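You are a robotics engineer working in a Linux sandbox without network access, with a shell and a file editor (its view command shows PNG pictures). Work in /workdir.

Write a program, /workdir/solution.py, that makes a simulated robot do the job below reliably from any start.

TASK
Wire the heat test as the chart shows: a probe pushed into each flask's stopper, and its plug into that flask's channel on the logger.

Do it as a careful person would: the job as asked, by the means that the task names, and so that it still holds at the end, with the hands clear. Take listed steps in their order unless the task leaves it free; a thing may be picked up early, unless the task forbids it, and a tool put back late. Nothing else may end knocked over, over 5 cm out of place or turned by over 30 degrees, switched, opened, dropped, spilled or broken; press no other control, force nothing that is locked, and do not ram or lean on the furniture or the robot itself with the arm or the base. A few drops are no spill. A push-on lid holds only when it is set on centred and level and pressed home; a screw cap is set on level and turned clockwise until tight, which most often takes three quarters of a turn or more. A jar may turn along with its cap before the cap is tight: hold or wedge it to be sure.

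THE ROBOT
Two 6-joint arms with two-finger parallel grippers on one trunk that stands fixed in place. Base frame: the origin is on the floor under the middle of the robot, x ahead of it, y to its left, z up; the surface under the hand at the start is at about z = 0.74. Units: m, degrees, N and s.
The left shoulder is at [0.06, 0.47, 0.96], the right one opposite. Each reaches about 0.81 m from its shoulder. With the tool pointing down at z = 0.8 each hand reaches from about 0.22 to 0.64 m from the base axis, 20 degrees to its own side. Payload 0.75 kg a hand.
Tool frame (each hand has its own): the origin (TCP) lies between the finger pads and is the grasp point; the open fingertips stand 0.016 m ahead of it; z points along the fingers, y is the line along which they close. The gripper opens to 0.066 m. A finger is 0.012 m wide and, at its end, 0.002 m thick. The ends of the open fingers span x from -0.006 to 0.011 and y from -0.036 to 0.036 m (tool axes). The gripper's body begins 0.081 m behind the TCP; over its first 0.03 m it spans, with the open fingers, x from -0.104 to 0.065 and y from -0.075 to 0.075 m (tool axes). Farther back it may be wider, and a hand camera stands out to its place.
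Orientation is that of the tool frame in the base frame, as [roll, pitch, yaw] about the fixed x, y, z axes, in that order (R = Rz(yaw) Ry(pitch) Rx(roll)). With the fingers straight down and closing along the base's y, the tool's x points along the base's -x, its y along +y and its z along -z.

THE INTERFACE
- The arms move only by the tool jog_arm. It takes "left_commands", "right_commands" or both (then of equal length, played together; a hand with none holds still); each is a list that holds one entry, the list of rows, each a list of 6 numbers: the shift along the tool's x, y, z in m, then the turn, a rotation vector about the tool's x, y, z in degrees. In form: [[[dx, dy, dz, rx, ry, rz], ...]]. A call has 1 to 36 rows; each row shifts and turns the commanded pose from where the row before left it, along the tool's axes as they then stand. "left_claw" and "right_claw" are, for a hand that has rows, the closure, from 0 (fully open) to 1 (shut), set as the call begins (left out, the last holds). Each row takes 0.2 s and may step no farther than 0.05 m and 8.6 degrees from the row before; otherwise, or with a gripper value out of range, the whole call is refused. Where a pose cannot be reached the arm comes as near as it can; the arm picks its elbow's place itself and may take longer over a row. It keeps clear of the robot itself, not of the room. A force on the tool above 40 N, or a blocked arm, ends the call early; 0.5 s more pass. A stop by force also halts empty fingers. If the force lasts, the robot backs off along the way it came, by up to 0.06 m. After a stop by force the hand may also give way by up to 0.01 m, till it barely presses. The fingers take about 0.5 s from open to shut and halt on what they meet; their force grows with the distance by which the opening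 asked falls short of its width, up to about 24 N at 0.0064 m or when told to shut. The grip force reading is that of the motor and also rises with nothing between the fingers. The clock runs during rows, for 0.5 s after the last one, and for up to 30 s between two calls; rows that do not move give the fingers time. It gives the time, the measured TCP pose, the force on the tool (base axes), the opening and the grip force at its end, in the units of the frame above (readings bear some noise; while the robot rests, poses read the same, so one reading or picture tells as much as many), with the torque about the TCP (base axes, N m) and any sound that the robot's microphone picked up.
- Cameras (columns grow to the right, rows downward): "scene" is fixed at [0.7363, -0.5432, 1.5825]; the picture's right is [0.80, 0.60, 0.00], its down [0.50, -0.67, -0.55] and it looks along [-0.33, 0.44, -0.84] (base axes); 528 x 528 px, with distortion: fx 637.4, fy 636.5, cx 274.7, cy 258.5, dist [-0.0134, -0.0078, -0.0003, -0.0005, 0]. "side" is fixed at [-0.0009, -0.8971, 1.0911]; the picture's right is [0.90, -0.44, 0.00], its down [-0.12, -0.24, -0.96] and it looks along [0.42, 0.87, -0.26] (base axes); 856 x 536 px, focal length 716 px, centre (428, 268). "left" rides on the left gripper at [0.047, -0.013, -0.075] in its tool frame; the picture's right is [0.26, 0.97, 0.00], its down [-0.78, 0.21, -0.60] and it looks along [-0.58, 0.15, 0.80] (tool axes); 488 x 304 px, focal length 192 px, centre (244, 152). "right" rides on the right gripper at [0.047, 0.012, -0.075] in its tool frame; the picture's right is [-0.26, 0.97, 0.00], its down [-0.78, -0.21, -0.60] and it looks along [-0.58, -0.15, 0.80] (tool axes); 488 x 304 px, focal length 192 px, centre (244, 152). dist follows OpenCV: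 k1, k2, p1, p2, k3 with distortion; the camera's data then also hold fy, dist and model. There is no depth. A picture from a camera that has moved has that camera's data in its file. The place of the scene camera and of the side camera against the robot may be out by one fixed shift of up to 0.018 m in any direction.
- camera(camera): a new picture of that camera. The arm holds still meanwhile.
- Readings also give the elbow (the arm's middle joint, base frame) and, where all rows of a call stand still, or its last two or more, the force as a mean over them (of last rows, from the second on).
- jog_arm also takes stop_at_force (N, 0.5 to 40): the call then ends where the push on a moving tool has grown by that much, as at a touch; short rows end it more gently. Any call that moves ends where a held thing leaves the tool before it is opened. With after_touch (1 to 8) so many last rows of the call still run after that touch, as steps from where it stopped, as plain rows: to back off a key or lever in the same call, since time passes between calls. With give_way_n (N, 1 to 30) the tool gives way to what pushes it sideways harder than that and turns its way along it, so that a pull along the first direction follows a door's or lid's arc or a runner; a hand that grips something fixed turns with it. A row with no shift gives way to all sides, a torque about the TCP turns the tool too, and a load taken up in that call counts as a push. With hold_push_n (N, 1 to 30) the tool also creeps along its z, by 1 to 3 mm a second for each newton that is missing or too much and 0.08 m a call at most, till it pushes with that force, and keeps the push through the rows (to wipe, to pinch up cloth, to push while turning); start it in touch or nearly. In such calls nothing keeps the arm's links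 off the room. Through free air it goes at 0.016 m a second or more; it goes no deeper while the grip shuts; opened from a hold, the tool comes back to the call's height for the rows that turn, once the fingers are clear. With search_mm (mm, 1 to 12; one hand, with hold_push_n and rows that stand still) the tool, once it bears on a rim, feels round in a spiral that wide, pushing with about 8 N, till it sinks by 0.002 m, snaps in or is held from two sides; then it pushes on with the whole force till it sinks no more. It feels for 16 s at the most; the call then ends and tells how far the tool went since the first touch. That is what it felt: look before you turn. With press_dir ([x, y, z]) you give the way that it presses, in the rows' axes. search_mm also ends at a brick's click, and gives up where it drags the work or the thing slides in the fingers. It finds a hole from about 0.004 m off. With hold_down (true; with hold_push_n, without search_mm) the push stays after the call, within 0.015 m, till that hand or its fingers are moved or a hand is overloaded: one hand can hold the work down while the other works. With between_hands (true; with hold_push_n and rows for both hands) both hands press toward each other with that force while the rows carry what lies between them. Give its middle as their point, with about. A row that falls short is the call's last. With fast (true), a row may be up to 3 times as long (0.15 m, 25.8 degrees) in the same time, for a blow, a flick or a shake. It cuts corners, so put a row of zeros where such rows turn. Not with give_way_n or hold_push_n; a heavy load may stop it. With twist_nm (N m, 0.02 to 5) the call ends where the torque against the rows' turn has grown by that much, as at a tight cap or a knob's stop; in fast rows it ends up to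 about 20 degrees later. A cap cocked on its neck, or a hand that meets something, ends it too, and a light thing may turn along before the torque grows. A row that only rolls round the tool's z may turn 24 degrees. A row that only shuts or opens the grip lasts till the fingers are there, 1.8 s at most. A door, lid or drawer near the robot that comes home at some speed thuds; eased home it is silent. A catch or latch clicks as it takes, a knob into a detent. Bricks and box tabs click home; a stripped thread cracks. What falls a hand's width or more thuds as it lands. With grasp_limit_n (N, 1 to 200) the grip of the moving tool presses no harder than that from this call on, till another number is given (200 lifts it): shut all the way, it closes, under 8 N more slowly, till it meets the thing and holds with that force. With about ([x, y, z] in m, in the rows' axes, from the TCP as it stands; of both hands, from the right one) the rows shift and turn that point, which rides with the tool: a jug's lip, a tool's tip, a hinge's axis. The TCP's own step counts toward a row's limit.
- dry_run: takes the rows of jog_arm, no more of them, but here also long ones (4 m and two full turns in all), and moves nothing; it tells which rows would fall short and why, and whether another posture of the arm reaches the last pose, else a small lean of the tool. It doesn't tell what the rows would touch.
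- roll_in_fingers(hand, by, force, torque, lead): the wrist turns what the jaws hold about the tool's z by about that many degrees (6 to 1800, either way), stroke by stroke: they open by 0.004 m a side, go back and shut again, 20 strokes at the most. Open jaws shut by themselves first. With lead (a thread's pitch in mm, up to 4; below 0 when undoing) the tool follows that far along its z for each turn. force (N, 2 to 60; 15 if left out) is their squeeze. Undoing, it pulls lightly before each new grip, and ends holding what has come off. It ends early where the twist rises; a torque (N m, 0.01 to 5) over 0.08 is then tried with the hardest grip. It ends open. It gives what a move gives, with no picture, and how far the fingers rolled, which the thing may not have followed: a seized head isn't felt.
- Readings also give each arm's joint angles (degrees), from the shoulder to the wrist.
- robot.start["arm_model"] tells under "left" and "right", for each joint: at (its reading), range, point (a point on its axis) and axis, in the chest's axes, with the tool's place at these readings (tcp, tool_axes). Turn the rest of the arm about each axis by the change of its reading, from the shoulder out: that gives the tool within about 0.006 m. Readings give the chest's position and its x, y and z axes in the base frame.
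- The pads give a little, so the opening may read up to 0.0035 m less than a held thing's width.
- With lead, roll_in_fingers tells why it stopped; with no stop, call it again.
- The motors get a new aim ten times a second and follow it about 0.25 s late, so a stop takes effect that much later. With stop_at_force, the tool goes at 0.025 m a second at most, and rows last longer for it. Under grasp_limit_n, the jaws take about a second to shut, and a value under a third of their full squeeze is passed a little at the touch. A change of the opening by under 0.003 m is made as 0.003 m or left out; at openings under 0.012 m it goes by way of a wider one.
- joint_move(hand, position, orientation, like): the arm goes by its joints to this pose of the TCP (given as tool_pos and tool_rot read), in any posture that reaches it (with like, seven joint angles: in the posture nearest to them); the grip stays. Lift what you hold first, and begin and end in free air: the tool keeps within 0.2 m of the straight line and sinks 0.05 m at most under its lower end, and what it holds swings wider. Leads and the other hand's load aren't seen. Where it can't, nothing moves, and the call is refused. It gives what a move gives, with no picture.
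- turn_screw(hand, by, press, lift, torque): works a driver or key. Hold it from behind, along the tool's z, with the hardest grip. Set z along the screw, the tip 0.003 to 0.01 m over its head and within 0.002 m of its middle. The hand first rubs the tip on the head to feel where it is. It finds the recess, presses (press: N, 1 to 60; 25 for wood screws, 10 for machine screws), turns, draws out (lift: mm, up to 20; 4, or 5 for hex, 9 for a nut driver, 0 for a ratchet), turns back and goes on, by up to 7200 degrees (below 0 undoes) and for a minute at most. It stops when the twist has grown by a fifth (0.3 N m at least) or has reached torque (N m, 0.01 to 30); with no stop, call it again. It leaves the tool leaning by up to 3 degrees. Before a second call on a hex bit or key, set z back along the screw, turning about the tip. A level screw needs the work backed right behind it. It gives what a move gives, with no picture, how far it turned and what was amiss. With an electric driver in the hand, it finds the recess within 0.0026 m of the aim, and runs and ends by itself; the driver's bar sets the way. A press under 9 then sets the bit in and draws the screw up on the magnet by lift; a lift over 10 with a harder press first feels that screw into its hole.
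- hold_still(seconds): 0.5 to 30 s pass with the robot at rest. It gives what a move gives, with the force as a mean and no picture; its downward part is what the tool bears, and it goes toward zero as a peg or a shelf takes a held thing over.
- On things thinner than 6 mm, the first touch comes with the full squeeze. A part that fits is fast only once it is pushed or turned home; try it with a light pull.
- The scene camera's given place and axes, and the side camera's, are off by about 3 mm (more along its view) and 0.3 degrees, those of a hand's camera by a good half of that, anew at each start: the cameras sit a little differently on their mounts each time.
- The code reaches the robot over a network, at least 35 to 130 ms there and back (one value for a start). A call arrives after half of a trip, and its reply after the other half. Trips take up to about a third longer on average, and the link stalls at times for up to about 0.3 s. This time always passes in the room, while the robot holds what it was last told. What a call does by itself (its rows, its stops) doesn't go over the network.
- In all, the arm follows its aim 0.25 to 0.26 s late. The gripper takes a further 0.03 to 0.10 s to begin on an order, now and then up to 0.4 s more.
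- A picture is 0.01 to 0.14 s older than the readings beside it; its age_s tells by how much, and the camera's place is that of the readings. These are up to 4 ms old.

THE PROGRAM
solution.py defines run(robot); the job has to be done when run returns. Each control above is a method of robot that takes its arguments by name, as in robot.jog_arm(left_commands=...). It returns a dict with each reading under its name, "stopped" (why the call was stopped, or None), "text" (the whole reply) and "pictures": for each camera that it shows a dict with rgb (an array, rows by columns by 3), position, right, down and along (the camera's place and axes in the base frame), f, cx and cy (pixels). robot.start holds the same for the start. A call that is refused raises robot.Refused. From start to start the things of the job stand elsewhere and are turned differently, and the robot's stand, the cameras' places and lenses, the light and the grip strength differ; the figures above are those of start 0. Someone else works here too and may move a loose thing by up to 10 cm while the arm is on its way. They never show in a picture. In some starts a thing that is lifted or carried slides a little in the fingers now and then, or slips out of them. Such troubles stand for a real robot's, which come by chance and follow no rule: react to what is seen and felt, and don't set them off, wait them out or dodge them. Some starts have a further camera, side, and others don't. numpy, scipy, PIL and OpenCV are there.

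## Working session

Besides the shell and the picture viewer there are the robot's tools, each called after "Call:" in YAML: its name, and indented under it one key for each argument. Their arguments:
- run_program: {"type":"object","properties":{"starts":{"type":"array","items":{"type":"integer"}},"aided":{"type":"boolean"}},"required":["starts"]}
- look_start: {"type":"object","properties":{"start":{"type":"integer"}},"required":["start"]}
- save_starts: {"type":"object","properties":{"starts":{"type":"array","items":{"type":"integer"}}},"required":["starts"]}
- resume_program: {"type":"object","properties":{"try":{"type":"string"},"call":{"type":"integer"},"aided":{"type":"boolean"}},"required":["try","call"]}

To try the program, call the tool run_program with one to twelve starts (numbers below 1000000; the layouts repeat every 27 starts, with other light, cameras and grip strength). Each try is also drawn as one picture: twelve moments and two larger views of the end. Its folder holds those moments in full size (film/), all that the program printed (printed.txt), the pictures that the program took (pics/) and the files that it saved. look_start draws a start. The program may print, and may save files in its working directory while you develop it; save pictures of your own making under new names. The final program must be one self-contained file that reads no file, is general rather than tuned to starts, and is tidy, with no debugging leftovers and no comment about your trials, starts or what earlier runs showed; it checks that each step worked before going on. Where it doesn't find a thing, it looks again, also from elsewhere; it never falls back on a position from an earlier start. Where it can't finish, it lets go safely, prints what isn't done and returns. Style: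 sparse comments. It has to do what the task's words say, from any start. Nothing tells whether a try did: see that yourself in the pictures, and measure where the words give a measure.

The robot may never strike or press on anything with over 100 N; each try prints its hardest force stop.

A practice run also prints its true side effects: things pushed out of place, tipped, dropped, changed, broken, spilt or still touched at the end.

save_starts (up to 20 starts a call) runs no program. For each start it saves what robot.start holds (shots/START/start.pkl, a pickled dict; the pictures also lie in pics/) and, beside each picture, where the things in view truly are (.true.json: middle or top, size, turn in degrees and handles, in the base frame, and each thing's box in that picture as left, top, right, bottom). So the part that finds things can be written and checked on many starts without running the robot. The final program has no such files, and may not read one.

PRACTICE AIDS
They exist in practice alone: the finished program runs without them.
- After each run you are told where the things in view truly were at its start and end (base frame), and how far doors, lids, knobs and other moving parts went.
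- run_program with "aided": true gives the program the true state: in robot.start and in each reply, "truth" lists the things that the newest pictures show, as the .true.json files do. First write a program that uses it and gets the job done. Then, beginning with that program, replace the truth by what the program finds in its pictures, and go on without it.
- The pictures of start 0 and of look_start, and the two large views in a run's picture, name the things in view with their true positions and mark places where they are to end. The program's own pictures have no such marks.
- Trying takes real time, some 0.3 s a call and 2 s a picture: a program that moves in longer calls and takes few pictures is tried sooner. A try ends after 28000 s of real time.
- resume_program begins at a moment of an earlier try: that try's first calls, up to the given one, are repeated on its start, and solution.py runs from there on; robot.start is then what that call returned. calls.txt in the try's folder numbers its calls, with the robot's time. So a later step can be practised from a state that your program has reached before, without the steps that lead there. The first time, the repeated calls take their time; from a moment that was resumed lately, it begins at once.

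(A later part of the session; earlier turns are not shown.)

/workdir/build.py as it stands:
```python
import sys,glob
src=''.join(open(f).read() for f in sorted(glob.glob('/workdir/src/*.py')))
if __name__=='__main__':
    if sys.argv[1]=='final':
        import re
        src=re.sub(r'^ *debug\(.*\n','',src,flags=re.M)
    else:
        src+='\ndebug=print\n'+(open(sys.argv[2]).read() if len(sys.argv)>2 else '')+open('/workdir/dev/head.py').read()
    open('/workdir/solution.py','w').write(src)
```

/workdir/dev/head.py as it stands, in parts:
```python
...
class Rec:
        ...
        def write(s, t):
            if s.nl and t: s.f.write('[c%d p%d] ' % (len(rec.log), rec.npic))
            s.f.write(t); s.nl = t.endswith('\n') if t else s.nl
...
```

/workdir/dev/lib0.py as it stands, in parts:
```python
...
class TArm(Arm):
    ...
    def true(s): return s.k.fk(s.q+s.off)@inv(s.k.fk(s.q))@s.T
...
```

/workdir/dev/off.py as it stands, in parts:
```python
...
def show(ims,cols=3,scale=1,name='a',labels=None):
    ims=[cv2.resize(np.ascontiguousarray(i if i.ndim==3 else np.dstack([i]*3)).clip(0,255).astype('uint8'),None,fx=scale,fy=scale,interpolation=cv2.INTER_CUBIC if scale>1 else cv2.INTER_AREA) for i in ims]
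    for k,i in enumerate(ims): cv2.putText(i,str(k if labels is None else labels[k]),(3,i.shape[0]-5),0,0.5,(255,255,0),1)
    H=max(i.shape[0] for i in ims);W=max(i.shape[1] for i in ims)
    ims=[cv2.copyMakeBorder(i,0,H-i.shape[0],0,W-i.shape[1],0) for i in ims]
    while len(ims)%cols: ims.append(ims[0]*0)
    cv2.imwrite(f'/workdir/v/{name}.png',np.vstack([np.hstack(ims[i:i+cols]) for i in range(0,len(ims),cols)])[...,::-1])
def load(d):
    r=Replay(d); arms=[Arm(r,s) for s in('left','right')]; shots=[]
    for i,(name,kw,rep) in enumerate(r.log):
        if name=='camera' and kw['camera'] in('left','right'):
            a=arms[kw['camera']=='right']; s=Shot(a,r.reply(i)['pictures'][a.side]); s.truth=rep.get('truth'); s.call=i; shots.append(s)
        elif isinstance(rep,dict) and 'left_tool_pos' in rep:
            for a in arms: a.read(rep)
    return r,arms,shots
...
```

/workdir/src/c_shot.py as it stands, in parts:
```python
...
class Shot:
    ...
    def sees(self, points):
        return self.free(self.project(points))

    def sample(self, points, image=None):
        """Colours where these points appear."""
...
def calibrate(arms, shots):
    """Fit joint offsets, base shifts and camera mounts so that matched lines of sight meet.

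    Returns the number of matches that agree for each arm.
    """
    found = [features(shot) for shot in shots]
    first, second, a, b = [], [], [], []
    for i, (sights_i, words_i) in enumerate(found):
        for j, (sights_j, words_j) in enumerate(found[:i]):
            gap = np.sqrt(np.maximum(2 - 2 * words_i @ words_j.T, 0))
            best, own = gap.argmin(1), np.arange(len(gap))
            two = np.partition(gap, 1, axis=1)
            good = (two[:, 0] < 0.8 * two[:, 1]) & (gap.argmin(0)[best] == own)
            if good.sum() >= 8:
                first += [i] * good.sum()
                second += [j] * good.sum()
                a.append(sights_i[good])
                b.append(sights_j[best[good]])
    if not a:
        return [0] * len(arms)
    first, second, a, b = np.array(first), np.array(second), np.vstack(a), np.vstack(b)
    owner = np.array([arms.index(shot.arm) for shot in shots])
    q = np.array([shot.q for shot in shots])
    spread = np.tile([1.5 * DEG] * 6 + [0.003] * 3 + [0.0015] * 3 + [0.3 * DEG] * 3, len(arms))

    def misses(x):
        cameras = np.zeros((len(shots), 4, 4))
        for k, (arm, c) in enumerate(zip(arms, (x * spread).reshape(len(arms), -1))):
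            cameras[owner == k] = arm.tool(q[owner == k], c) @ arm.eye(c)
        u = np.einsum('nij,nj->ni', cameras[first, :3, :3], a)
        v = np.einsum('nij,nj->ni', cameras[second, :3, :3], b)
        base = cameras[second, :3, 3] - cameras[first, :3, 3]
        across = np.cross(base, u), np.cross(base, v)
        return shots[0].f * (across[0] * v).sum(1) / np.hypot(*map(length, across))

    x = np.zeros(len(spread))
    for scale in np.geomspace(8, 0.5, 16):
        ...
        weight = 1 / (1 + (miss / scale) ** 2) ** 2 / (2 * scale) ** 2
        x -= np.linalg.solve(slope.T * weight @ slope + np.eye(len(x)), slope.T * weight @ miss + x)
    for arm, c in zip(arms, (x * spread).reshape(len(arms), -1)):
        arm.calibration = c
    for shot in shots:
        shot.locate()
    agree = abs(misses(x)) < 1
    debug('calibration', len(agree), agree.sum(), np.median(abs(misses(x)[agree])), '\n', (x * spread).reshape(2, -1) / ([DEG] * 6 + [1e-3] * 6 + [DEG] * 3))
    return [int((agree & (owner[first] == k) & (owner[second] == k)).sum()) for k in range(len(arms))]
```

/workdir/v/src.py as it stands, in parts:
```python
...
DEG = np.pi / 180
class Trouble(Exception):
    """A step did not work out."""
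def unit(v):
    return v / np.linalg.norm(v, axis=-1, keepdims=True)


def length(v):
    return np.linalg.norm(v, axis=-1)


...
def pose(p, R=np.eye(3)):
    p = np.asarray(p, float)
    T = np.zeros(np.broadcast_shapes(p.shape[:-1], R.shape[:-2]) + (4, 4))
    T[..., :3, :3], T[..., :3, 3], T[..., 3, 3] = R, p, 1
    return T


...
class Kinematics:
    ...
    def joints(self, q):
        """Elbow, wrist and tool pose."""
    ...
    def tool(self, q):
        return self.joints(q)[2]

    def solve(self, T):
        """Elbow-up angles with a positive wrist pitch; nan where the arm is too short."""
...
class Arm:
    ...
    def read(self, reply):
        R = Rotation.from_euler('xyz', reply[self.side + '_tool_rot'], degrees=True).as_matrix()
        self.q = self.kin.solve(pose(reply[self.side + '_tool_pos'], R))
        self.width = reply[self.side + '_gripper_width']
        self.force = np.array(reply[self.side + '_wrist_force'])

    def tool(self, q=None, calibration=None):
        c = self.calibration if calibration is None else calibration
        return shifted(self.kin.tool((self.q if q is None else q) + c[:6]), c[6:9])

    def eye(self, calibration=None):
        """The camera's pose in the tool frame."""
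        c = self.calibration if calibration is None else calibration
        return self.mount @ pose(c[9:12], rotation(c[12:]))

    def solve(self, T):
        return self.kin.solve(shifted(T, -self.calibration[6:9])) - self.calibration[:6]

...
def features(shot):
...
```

View /workdir/v/a.png

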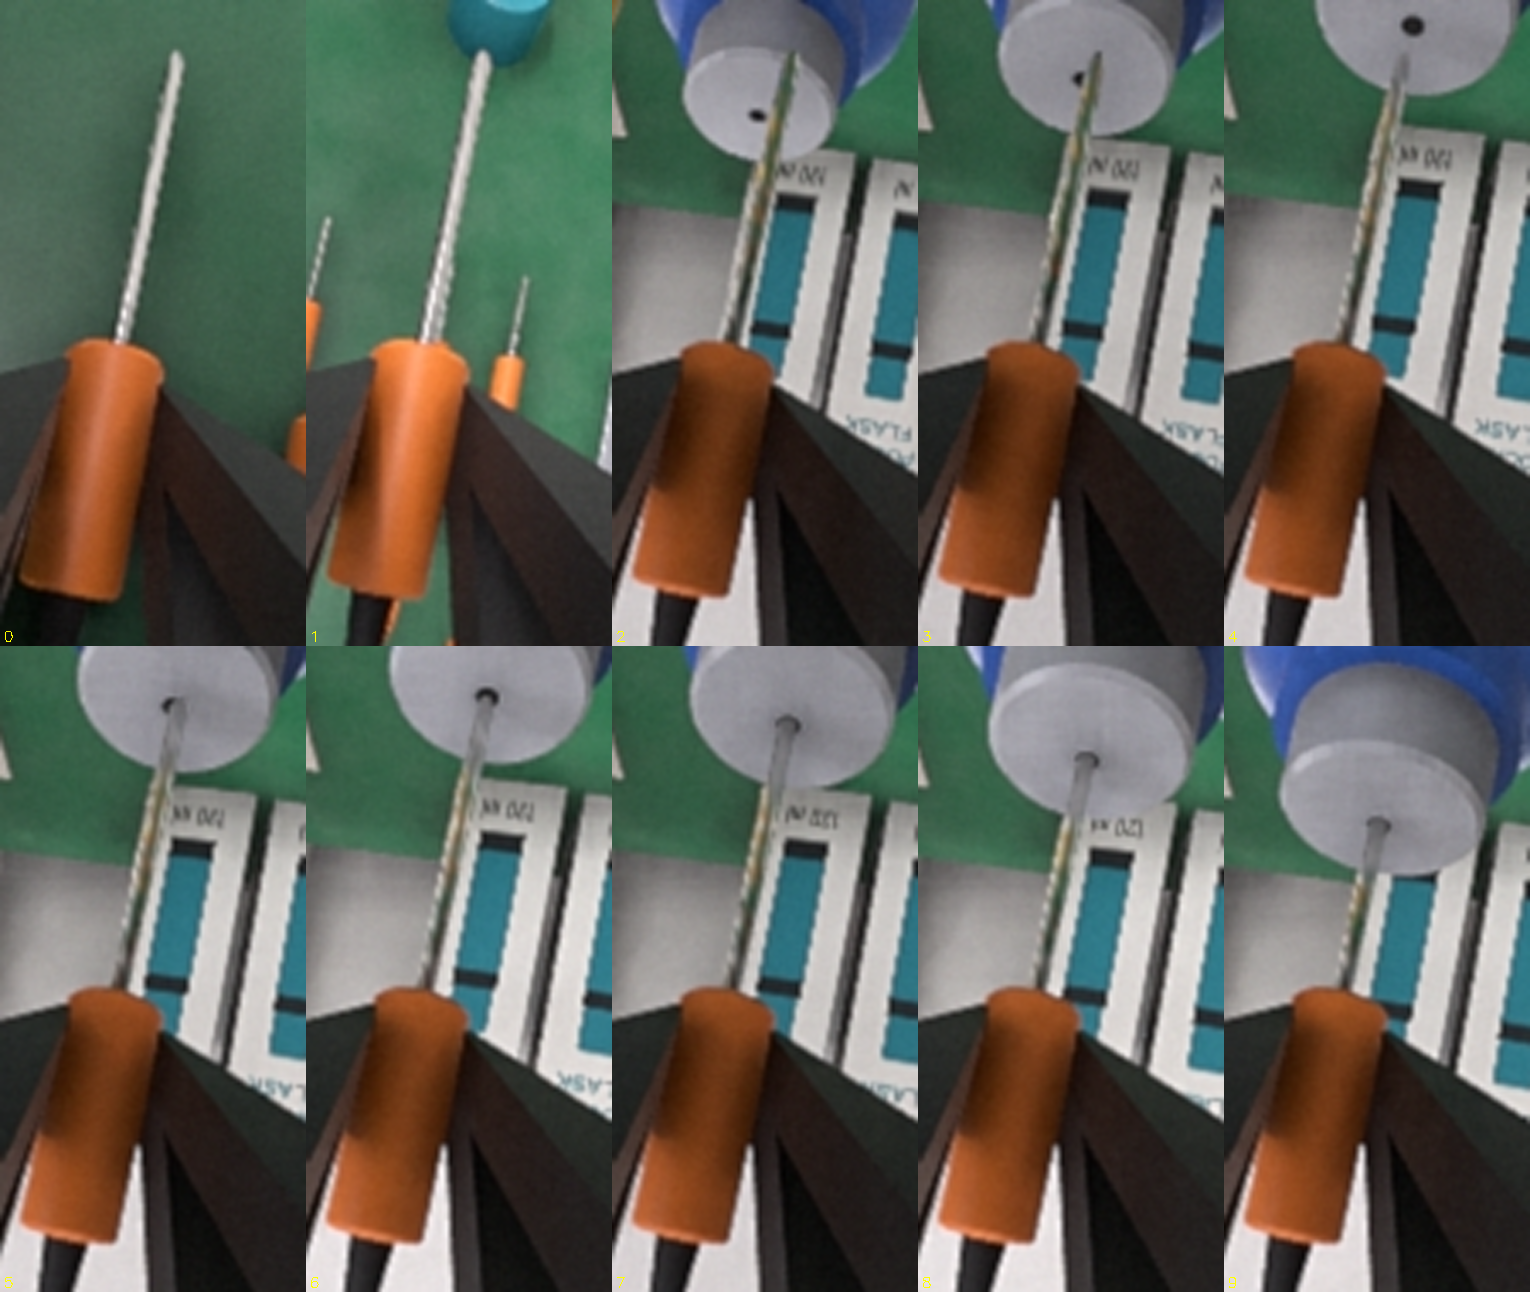

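```bash
cd /workdir; python3 - <<'E'
s=open('src/c_shot.py').read()
s=s.replace("""[1.5 * DEG] * 6 + [0.003] * 3 + [0.0015] * 3 + [0.3 * DEG] * 3, len(arms))""","""np.r_[np.radians([0.8, 0.4, 0.4, 2.2, 1.6, 2.8]), [0.0007] * 3,
                           0.0012, 0.0012, 0.0022, [0.18 * DEG] * 3], len(arms))""")
s=s.replace("""    def misses(x):
        cameras""","""    def lines(x):
        cameras""")
s=s.replace("""        u = np.einsum('nij,nj->ni', cameras[first, :3, :3], a)
        v = np.einsum('nij,nj->ni', cameras[second, :3, :3], b)
        base = cameras[second, :3, 3] - cameras[first, :3, 3]
""","""        u = np.einsum('nij,nj->ni', cameras[first, :3, :3], a)
        v = np.einsum('nij,nj->ni', cameras[second, :3, :3], b)
        return cameras[first, :3, 3], cameras[second, :3, 3] - cameras[first, :3, 3], u, v

    def misses(x):
        _, base, u, v = lines(x)
""")
s=s[:s.index("    return [int((agree")]+'''    if min((agree & (owner[first] == k) & (owner[second] == k)).sum() for k in range(len(arms))) < 150:
        raise Trouble('too few features to calibrate the arms')
    origin, base, u, v = lines(x)
    normal = np.cross(u, v)
    depth = (np.cross(base, v) * normal).sum(1) / (normal ** 2).sum(1)
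    return (origin + u * depth[:, None])[agree & (depth > 0.05) & (length(normal) > 0.15)]


def sheet(origin, down, right, size, step):
    """A grid of points on a plane."""
    rows, columns = (np.arange(0, side, step) for side in size)
    return origin + rows[:, None, None] * down + columns[:, None] * right


def level_sheet(centre, half, step):
    half = np.broadcast_to(half, 2)
    return sheet(centre - np.r_[half, 0], X, Y, 2 * half, step)


def mosaic(shots, points, count=5):
    """The look of a plane: the median of the sharpest views of each point, nan where unseen."""
    normal = unit(np.cross(points[1, 0] - points[0, 0], points[0, 1] - points[0, 0]))
    worth = np.array([shot.sees(points) * abs((points - shot.origin) @ normal) / length(points - shot.origin) ** 2
                      for shot in shots], np.float32)
    best = np.argsort(-worth, 0)[:count]
    colours = np.take_along_axis(np.array([shot.sample(points) for shot in shots]), best[..., None], 0)
    seen = np.take_along_axis(worth, best, 0) > 0
    colours = np.sort(np.where(seen[..., None], colours, np.nan), 0)
    middle = np.maximum(seen.sum(0) - 1, 0)[None, ..., None] / 2
    return sum(np.take_along_axis(colours, f(middle).astype(int), 0)[0] for f in (np.floor, np.ceil)) / 2
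'''
s=s.replace("""    if not a:
        return [0] * len(arms)
""","""    if not a:
        raise Trouble('no features to calibrate the arms')
""").replace("Returns the number of matches that agree for each arm.","Returns the points where they meet.")
open('src/c_shot.py','w').write(s)
E
python3 - <<'E'
exec(open('/workdir/dev/off.py').read())
np.set_printoptions(precision=3); debug=lambda *a:0
ims=[]
for s in (0,10,20):
    r,arms,shots=load(f'9:{s}'); P=calibrate(arms,shots)
    h,e=np.histogram(P[:,2],np.arange(0.73,0.95,0.002)); print([(round(e[i]+.001,3),h[i]) for i in np.argsort(-h)[:5]], 'z logger',np.median(P[(abs(P[:,2]-.79)<.004)&(P[:,0]<0.66),2]))
    t=time.time()
    A=mosaic(shots,level_sheet(np.array([0.55,0.23,0.932]),(0.1,0.3),0.001)); B=mosaic(shots,level_sheet(np.array([0.57,-0.12,0.79]),(0.14,0.3),0.001)); print(time.time()-t)
    Q=P[(P[:,0]>0.5)&(P[:,0]<0.9)&(P[:,2]>0.76)&(abs(P[:,1]+0.1)<0.4)]; rng=np.random.default_rng(0); T=Q[rng.integers(len(Q),size=(1000,3))]
    n=np.cross(T[:,1]-T[:,0],T[:,2]-T[:,0]); n=n/(length(n)[:,None]+1e-12); n*=-np.sign(n[:,:1]); ok=(n[:,0]<-0.6)&(n[:,2]>0.15); n=n[ok];T=T[ok]
    inl=abs(((Q[None]-T[:,:1])*n[:,None]).sum(-1))<0.003; I=Q[inl[inl.sum(1).argmax()]]; c=I.mean(0); n=np.linalg.svd(I-c,full_matrices=False)[2][2]; n*=-np.sign(n[0]); print(len(I),c,n)
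    right=unit(np.cross(Z,n)); down=np.cross(right,n); o=c+down*(0.74-c[2])/down[2]
    C=mosaic(shots,sheet(o-0.33*down-0.3*right,down,right,(0.33,0.6),0.001)); print(o)
    ims.append(np.nan_to_num(np.vstack([A[::-1,::-1],B[::-1,::-1],C])))
show(ims,3,0.9)
E
```

```text
[(np.float64(0.785), np.int64(139)), (np.float64(0.783), np.int64(128)), (np.float64(0.787), np.int64(123)), (np.float64(0.747), np.int64(89)), (np.float64(0.743), np.int64(71))] z logger 0.7873965796682781
1.7298264503479004
778 [ 0.702 -0.203  0.853] [-0.867 -0.027  0.497]
[ 0.637 -0.205  0.74 ]
[(np.float64(0.789), np.int64(143)), (np.float64(0.791), np.int64(112)), (np.float64(0.853), np.int64(90)), (np.float64(0.777), np.int64(69)), (np.float64(0.787), np.int64(65))] z logger 0.7898152938267134
1.538705825805664
1116 [ 0.698 -0.088  0.86 ] [-0.863 -0.024  0.504]
[ 0.629 -0.09   0.74 ]
[(np.float64(0.749), np.int64(65)), (np.float64(0.753), np.int64(64)), (np.float64(0.751), np.int64(60)), (np.float64(0.743), np.int64(53)), (np.float64(0.755), np.int64(46))] z logger 0.7910057763011478
1.5582153797149658
209 [ 0.789 -0.282  0.843] [-0.863  0.06   0.502]
[ 0.729 -0.278  0.74 ]
```

View /workdir/v/a.png

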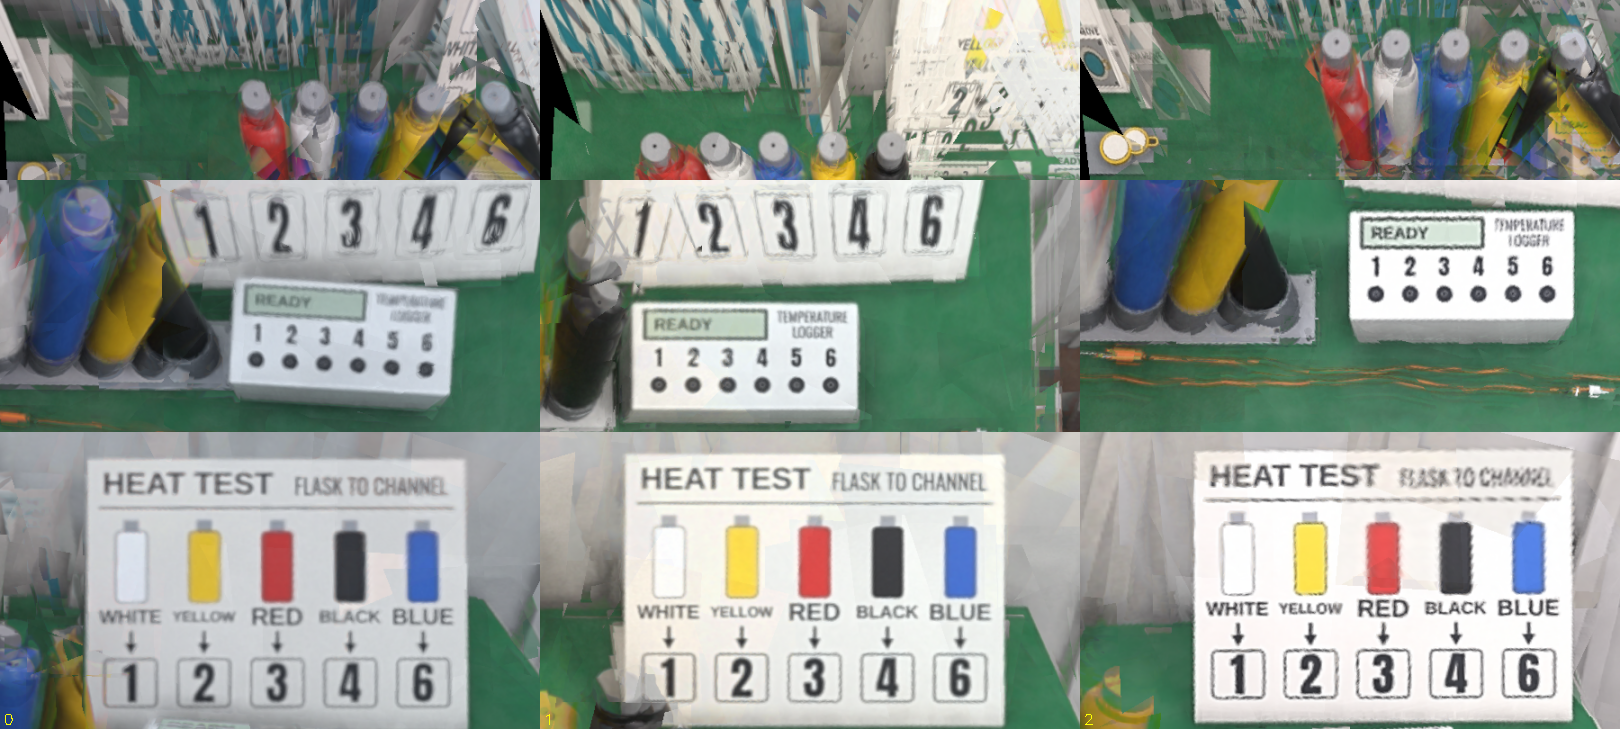

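```bash
cd /workdir; cat > dev/ba.py <<'E'
exec(open('/workdir/dev/off.py').read())
from scipy.sparse.csgraph import connected_components
from scipy.sparse import coo_matrix
np.set_printoptions(precision=2); debug=lambda *a:0
def tracks(shots):
    found=[features(s) for s in shots]; off=np.cumsum([0]+[len(f[0]) for f in found]); E=[]
    for i,(si,wi) in enumerate(found):
        for j,(sj,wj) in enumerate(found[:i]):
            u=si@shots[i].pose[:3,:3].T; v=sj@shots[j].pose[:3,:3].T; b=shots[j].origin-shots[i].origin
            gap=np.sqrt(np.maximum(2-2*wi@wj.T,0)); A=np.cross(b,u);B=np.cross(b,v)
            ep=abs(A@v.T)/np.hypot(length(A)[:,None],length(B))*191.5
            best=gap.argmin(1); own=np.arange(len(gap)); two=np.partition(gap,1,axis=1)
            good=(two[:,0]<0.8*two[:,1])&(gap.argmin(0)[best]==own)&(ep[own,best]<1.0)
            E+=list(zip(off[i]+own[good],off[j]+best[good]))
    E=np.array(E); n,lab=connected_components(coo_matrix((np.ones(len(E)),E.T),shape=(off[-1],)*2),directed=False)
    view=np.repeat(np.arange(len(shots)),np.diff(off)); S=np.vstack([f[0] for f in found])
    cnt=np.bincount(lab); uniq=np.bincount(np.unique(np.c_[lab,view],axis=0)[:,0]); keep=((cnt>=3)&(cnt<=uniq+1))[lab]
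    return np.unique(lab[keep],return_inverse=True)[1],view[keep],S[keep]
def gravity(arm,q):
    q=np.array(q); out=[]
    def h(q):
        e,w,T=arm.kin.joints(q); return 0.8*e[...,2]+0.9*w[...,2]+0.8*(T[...,2,3]-0.11*T[...,2,2]-0.015*T[...,2,0])
    return np.stack([(h(q+1e-4*e)-h(q))/1e-4*-9.81 for e in np.eye(6)],-1)
def ba(arms,shots,tr,extra):
    lab,view,S=tr; owner=np.array([arms.index(s.arm) for s in shots]); q=np.array([s.q for s in shots])
    sp=np.r_[np.radians([0.8,0.4,0.4,2.2,1.6,2.8]),[0.0007]*3,0.0012,0.0012,0.0022,[0.18*DEG]*3,np.radians([0,.3,.3,1.5,1.5,1.5])*extra[0]+1e-9,np.radians([.2,.2,.2,.4,.4,.4])*extra[1]+1e-9,[0.01*extra[2]+1e-9]*6,0.01*extra[3]+1e-9]
    N=len(sp); sp=np.tile(sp,2); x=np.concatenate([np.r_[a.calibration,np.zeros(N-15)] for a in arms])/sp
    G=np.array([gravity(s.arm,s.q) for s in shots]); D=np.sign(q-np.roll(q,1,0)); qm=q.mean(0)*[0,1,1,0,1,0]
    w=np.ones(len(lab))
    def res(x,pts=False):
        C=np.zeros((len(shots),4,4)); F=np.zeros(len(shots))
        for k,(a,c) in enumerate(zip(arms,(x*sp).reshape(2,-1))):
            m=owner==k; C[m]=a.tool(q[m]+c[15:21]*G[m]+c[21:27]*D[m]+c[27:33]*(q[m]-qm),c[:15])@a.eye(c[:15]); F[m]=1+c[33]
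        S2=unit(S*np.c_[np.ones((len(S),2)),F[view]])
        u=np.einsum('nij,nj->ni',C[view,:3,:3],S2); o=C[view,:3,3]; M=(np.eye(3)-u[:,:,None]*u[:,None])*(w+1e-4)[:,None,None]
        A=np.zeros((lab.max()+1,3,3));b=np.zeros((lab.max()+1,3)); np.add.at(A,lab,M); np.add.at(b,lab,(M@o[...,None])[...,0])
        P=np.linalg.solve(A+1e-9*np.eye(3),b[...,None])[...,0]
        if pts: return P
        c=np.einsum('nji,nj->ni',C[view,:3,:3],P[lab]-o); return 191.5*(c[:,:2]/c[:,2:]-S2[:,:2]/S2[:,2:]).ravel()
    for sc in (2,1,0.7,0.5,0.5,0.5,0.5):
        for _ in range(2): r=res(x); w=1/(1+(length(r.reshape(-1,2))/sc)**2)
        r=res(x); Jm=np.stack([(res(x+1e-3*e)-r)/1e-3 for e in np.eye(len(x))],1); W=np.repeat(w**2,2)/0.5**2
        H=Jm.T*W@Jm+np.eye(len(x)); x-=np.linalg.solve(H,Jm.T*W@r+x)
    P=res(x,1); r=length(res(x).reshape(-1,2)); m=(abs(P[:,2]-.79)<.008)&(P[:,0]<0.68)&(P[:,0]>0.45)&(P[:,1]<0.13)&(P[:,1]>-0.3)&(P[:,0]<np.median(P[(P[:,2]>.82)&(P[:,2]<.9)&(P[:,0]<.9)&(P[:,0]>.5)&(P[:,1]<0.1),0])-0.08)
    zl=lambda x:res(x,1)[m,2]; g=np.array([np.median(zl(x+1e-3*e)-zl(x))/1e-3 for e in np.eye(len(x))])
    print(extra,'med res %.3f cost %.0f'%(np.median(r),np.log(1+(r/0.3)**2).sum()),'z logger %.4f +- %.4f n=%d'%(np.median(P[m,2]),np.sqrt(g@np.linalg.solve(H,g)),m.sum()))
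    return (x*sp).reshape(2,-1)/np.r_[[DEG]*6,[1e-3]*6,[DEG]*15,[0.01]*7]
if __name__=='__main__':
  for s in (0,3,10,20):
    r,arms,shots=load(f'9:{s}'); calibrate(arms,shots); tr=tracks(shots); print(s,len(tr[0]),tr[0].max())
    for ex in ((0,0,0,0),(1,0,0,0),(0,1,0,0),(0,0,1,0),(0,0,0,1),(1,1,1,1)):
        c=ba(arms,shots,tr,ex)
    print(c[:,:15],'\n',c[:,15:])
E
python3 dev/ba.py
```

```text
0 1954 455
(0, 0, 0, 0) med res 0.284 cost 3597 z logger 0.7841 +- 0.0007 n=70
(1, 0, 0, 0) med res 0.270 cost 3577 z logger 0.7840 +- 0.0012 n=70
(0, 1, 0, 0) med res 0.257 cost 3504 z logger 0.7840 +- 0.0008 n=69
(0, 0, 1, 0) med res 0.272 cost 3555 z logger 0.7839 +- 0.0010 n=68
(0, 0, 0, 1) med res 0.282 cost 3593 z logger 0.7841 +- 0.0007 n=70
(1, 1, 1, 1) med res 0.230 cost 3402 z logger 0.7836 +- 0.0014 n=67
[[-0.02  0.01 -0.04 -0.05 -1.56  0.45  0.02  0.17  0.13 -0.59 -1.35  1.4   0.09 -0.06 -0.03]
 [ 0.55  0.53  0.28 -1.69  0.41 -0.9  -0.02 -0.17 -0.13  0.73 -0.32  1.1   0.22 -0.06 -0.07]] 
 [[ 0.    0.04  0.07 -0.68 -0.56 -1.12 -0.05 -0.07 -0.07 -0.05 -0.06 -0.03  0.27 -0.38 -0.25 -1.   -0.24 -0.02 -0.01]
 [ 0.    0.04 -0.11 -0.92  0.31  0.25 -0.02  0.02  0.   -0.01 -0.06 -0.05 -0.41 -1.16 -0.21 -1.1   0.06 -0.13 -0.05]]
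3 1151 264
(0, 0, 0, 0) med res 0.243 cost 1989 z logger 0.7910 +- 0.0008 n=44
(1, 0, 0, 0) med res 0.237 cost 1977 z logger 0.7906 +- 0.0012 n=44
(0, 1, 0, 0) med res 0.222 cost 1952 z logger 0.7902 +- 0.0008 n=44
(0, 0, 1, 0) med res 0.236 cost 1967 z logger 0.7906 +- 0.0012 n=44
(0, 0, 0, 1) med res 0.244 cost 1992 z logger 0.7910 +- 0.0008 n=44
(1, 1, 1, 1) med res 0.213 cost 1928 z logger 0.7910 +- 0.0016 n=44
[[ 0.69  0.05 -0.14 -2.49 -1.37  4.01  0.05  0.14  0.08 -0.91  0.03 -2.73  0.06 -0.14 -0.06]
 [ 0.33  0.09  0.08 -2.07 -0.36  1.27 -0.05 -0.14 -0.08  1.68  0.14  1.07 -0.06  0.14  0.07]] 
 [[ 0.    0.01 -0.1  -0.23 -0.14 -0.63 -0.03 -0.02 -0.04 -0.04 -0.04 -0.04  0.01 -0.55 -0.38 -0.25 -0.24  0.05 -0.07]
 [ 0.    0.01 -0.05 -0.23 -0.28  0.03 -0.01 -0.05 -0.06 -0.01 -0.02 -0.03 -0.45 -0.23 -0.1  -0.28 -0.27 -0.03 -0.1 ]]
10 1551 355
(0, 0, 0, 0) med res 0.210 cost 2228 z logger 0.7896 +- 0.0009 n=51
(1, 0, 0, 0) med res 0.205 cost 2215 z logger 0.7892 +- 0.0015 n=51
(0, 1, 0, 0) med res 0.209 cost 2209 z logger 0.7895 +- 0.0010 n=51
(0, 0, 1, 0) med res 0.209 cost 2219 z logger 0.7890 +- 0.0016 n=51
(0, 0, 0, 1) med res 0.210 cost 2221 z logger 0.7896 +- 0.0009 n=51
(1, 1, 1, 1) med res 0.199 cost 2190 z logger 0.7884 +- 0.0020 n=51
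[[ 0.72  0.1   0.08 -0.96  2.32  5.56  0.12  0.01  0.06  0.18  0.55  0.29  0.02  0.01  0.03]
 [ 1.89 -0.   -0.07 -4.31 -0.36  1.93 -0.12 -0.01 -0.06 -0.37  0.08  2.07 -0.06 -0.06 -0.03]] 
 [[ 0.    0.04 -0.03  0.11  0.    0.5  -0.02 -0.01  0.01  0.02  0.03 -0.01 -0.08 -0.52  0.09  0.12  0.11 -0.03  0.1 ]
 [ 0.    0.01  0.07 -0.25  0.06 -0.77  0.01  0.01 -0.01 -0.01 -0.    0.    0.16  0.2   0.2  -0.49  0.01 -0.05  0.48]]
20 910 217
(0, 0, 0, 0) med res 0.271 cost 1767 z logger 0.7895 +- 0.0008 n=17
(1, 0, 0, 0) med res 0.269 cost 1760 z logger 0.7900 +- 0.0011 n=17
(0, 1, 0, 0) med res 0.265 cost 1742 z logger 0.7896 +- 0.0008 n=17
(0, 0, 1, 0) med res 0.271 cost 1754 z logger 0.7905 +- 0.0010 n=18
(0, 0, 0, 1) med res 0.275 cost 1767 z logger 0.7895 +- 0.0008 n=17
(1, 1, 1, 1) med res 0.257 cost 1722 z logger 0.7912 +- 0.0011 n=18
[[ 0.53  0.01 -0.12 -2.29 -1.76 -3.15 -0.02  0.    0.02 -1.48  0.62  1.75  0.04 -0.07 -0.04]
 [-0.86 -0.12 -0.12  1.22  0.08 -0.37  0.02 -0.   -0.02 -0.15 -0.61 -1.49 -0.07  0.11  0.08]] 
 [[ 0.    0.01 -0.06 -0.17 -0.39 -0.49 -0.   -0.05 -0.01 -0.03 -0.01 -0.05  0.21 -0.15 -0.27  0.01 -0.23  0.21 -0.08]
 [ 0.   -0.01  0.02 -0.39  0.17 -0.18  0.   -0.01  0.   -0.04 -0.02 -0.03 -0.12  0.04 -0.13 -0.5  -0.05 -0.04 -0.39]]
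```

```bash
cd /workdir; python3 - <<'E'
import json,glob
for s in range(27):
    for f in glob.glob(f'shots/{s}/pics/*.true.json'):
        for t in json.load(open(f))['things']:
            if t['name']=='temperature logger': print(s,{k:v for k,v in t.items() if k!='box'})
print({(tuple(t['size']),tuple(t['foot_top_z']),t['name']) for f in glob.glob('shots/*/pics/*.true.json') for t in json.load(open(f))['things'] if 'size' in t})
E
python3 - <<'E'
exec(open('/workdir/dev/off.py').read())
debug=lambda *a:0
ims=[]
for s,c in ((0,(0.54,-0.19)),(10,(0.51,-0.05))):
    r,arms,shots=load(f'9:{s}'); P=calibrate(arms,shots)
    for z in (0.779,0.784,0.79):
        ims.append(np.nan_to_num(mosaic(shots,level_sheet(np.r_[c,z],(0.08,0.14),0.0006),12))[::-1,::-1])
show(ims,3)
E
```

```text
7 {'name': 'temperature logger', 'centre': [0.504, -0.046, 0.765], 'size': [0.25, 0.12, 0.05], 'yaw': -87.0, 'tilt': 0, 'foot_top_z': [0.74, 0.79]}
7 {'name': 'temperature logger', 'centre': [0.504, -0.046, 0.765], 'size': [0.25, 0.12, 0.05], 'yaw': -87.0, 'tilt': 0, 'foot_top_z': [0.74, 0.79]}
7 {'name': 'temperature logger', 'centre': [0.504, -0.046, 0.765], 'size': [0.25, 0.12, 0.05], 'yaw': -87.0, 'tilt': 0, 'foot_top_z': [0.74, 0.79]}
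7 {'name': 'temperature logger', 'centre': [0.504, -0.046, 0.765], 'size': [0.25, 0.12, 0.05], 'yaw': -87.0, 'tilt': 0, 'foot_top_z': [0.74, 0.79]}
9 {'name': 'temperature logger', 'centre': [0.553, -0.098, 0.765], 'size': [0.25, 0.12, 0.05], 'yaw': -86.0, 'tilt': 0, 'foot_top_z': [0.74, 0.79]}
9 {'name': 'temperature logger', 'centre': [0.553, -0.098, 0.765], 'size': [0.25, 0.12, 0.05], 'yaw': -86.0, 'tilt': 0, 'foot_top_z': [0.74, 0.79]}
9 {'name': 'temperature logger', 'centre': [0.553, -0.098, 0.765], 'size': [0.25, 0.12, 0.05], 'yaw': -86.0, 'tilt': 0, 'foot_top_z': [0.74, 0.79]}
9 {'name': 'temperature logger', 'centre': [0.553, -0.098, 0.765], 'size': [0.25, 0.12, 0.05], 'yaw': -86.0, 'tilt': 0, 'foot_top_z': [0.74, 0.79]}
18 {'name': 'temperature logger', 'centre': [0.488, -0.107, 0.765], 'size': [0.25, 0.12, 0.05], 'yaw': -88.0, 'tilt': 0, 'foot_top_z': [0.74, 0.791]}
18 {'name': 'temperature logger', 'centre': [0.488, -0.107, 0.765], 'size': [0.25, 0.12, 0.05], 'yaw': -88.0, 'tilt': 0, 'foot_top_z': [0.74, 0.791]}
18 {'name': 'temperature logger', 'centre': [0.488, -0.107, 0.765], 'size': [0.25, 0.12, 0.05], 'yaw': -88.0, 'tilt': 0, 'foot_top_z': [0.74, 0.791]}
18 {'name': 'temperature logger', 'centre': [0.488, -0.107, 0.765], 'size': [0.25, 0.12, 0.05], 'yaw': -88.0, 'tilt': 0, 'foot_top_z': [0.74, 0.791]}
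{((0.015, 0.015, 0.056), (0.737, 0.758), 'logger plug'), ((0.015, 0.015, 0.098), (0.737, 0.757), 'temperature probe'), ((0.25, 0.12, 0.05), (0.74, 0.79), 'temperature logger'), ((0.058, 0.058, 0.186), (0.746, 0.932), 'test flask'), ((0.015, 0.015, 0.056), (0.736, 0.76), 'logger plug'), ((0.015, 0.015, 0.098), (0.738, 0.757), 'temperature probe'), ((0.015, 0.015, 0.056), (0.737, 0.757), 'logger plug'), ((0.015, 0.015, 0.056), (0.738, 0.757), 'logger plug'), ((0.015, 0.015, 0.098), (0.737, 0.758), 'temperature probe'), ((0.015, 0.015, 0.056), (0.74, 0.755), 'logger plug'), ((0.015, 0.015, 0.098), (0.74, 0.755), 'temperature probe'), ((0.25, 0.12, 0.05), (0.74, 0.791), 'temperature logger')}
```

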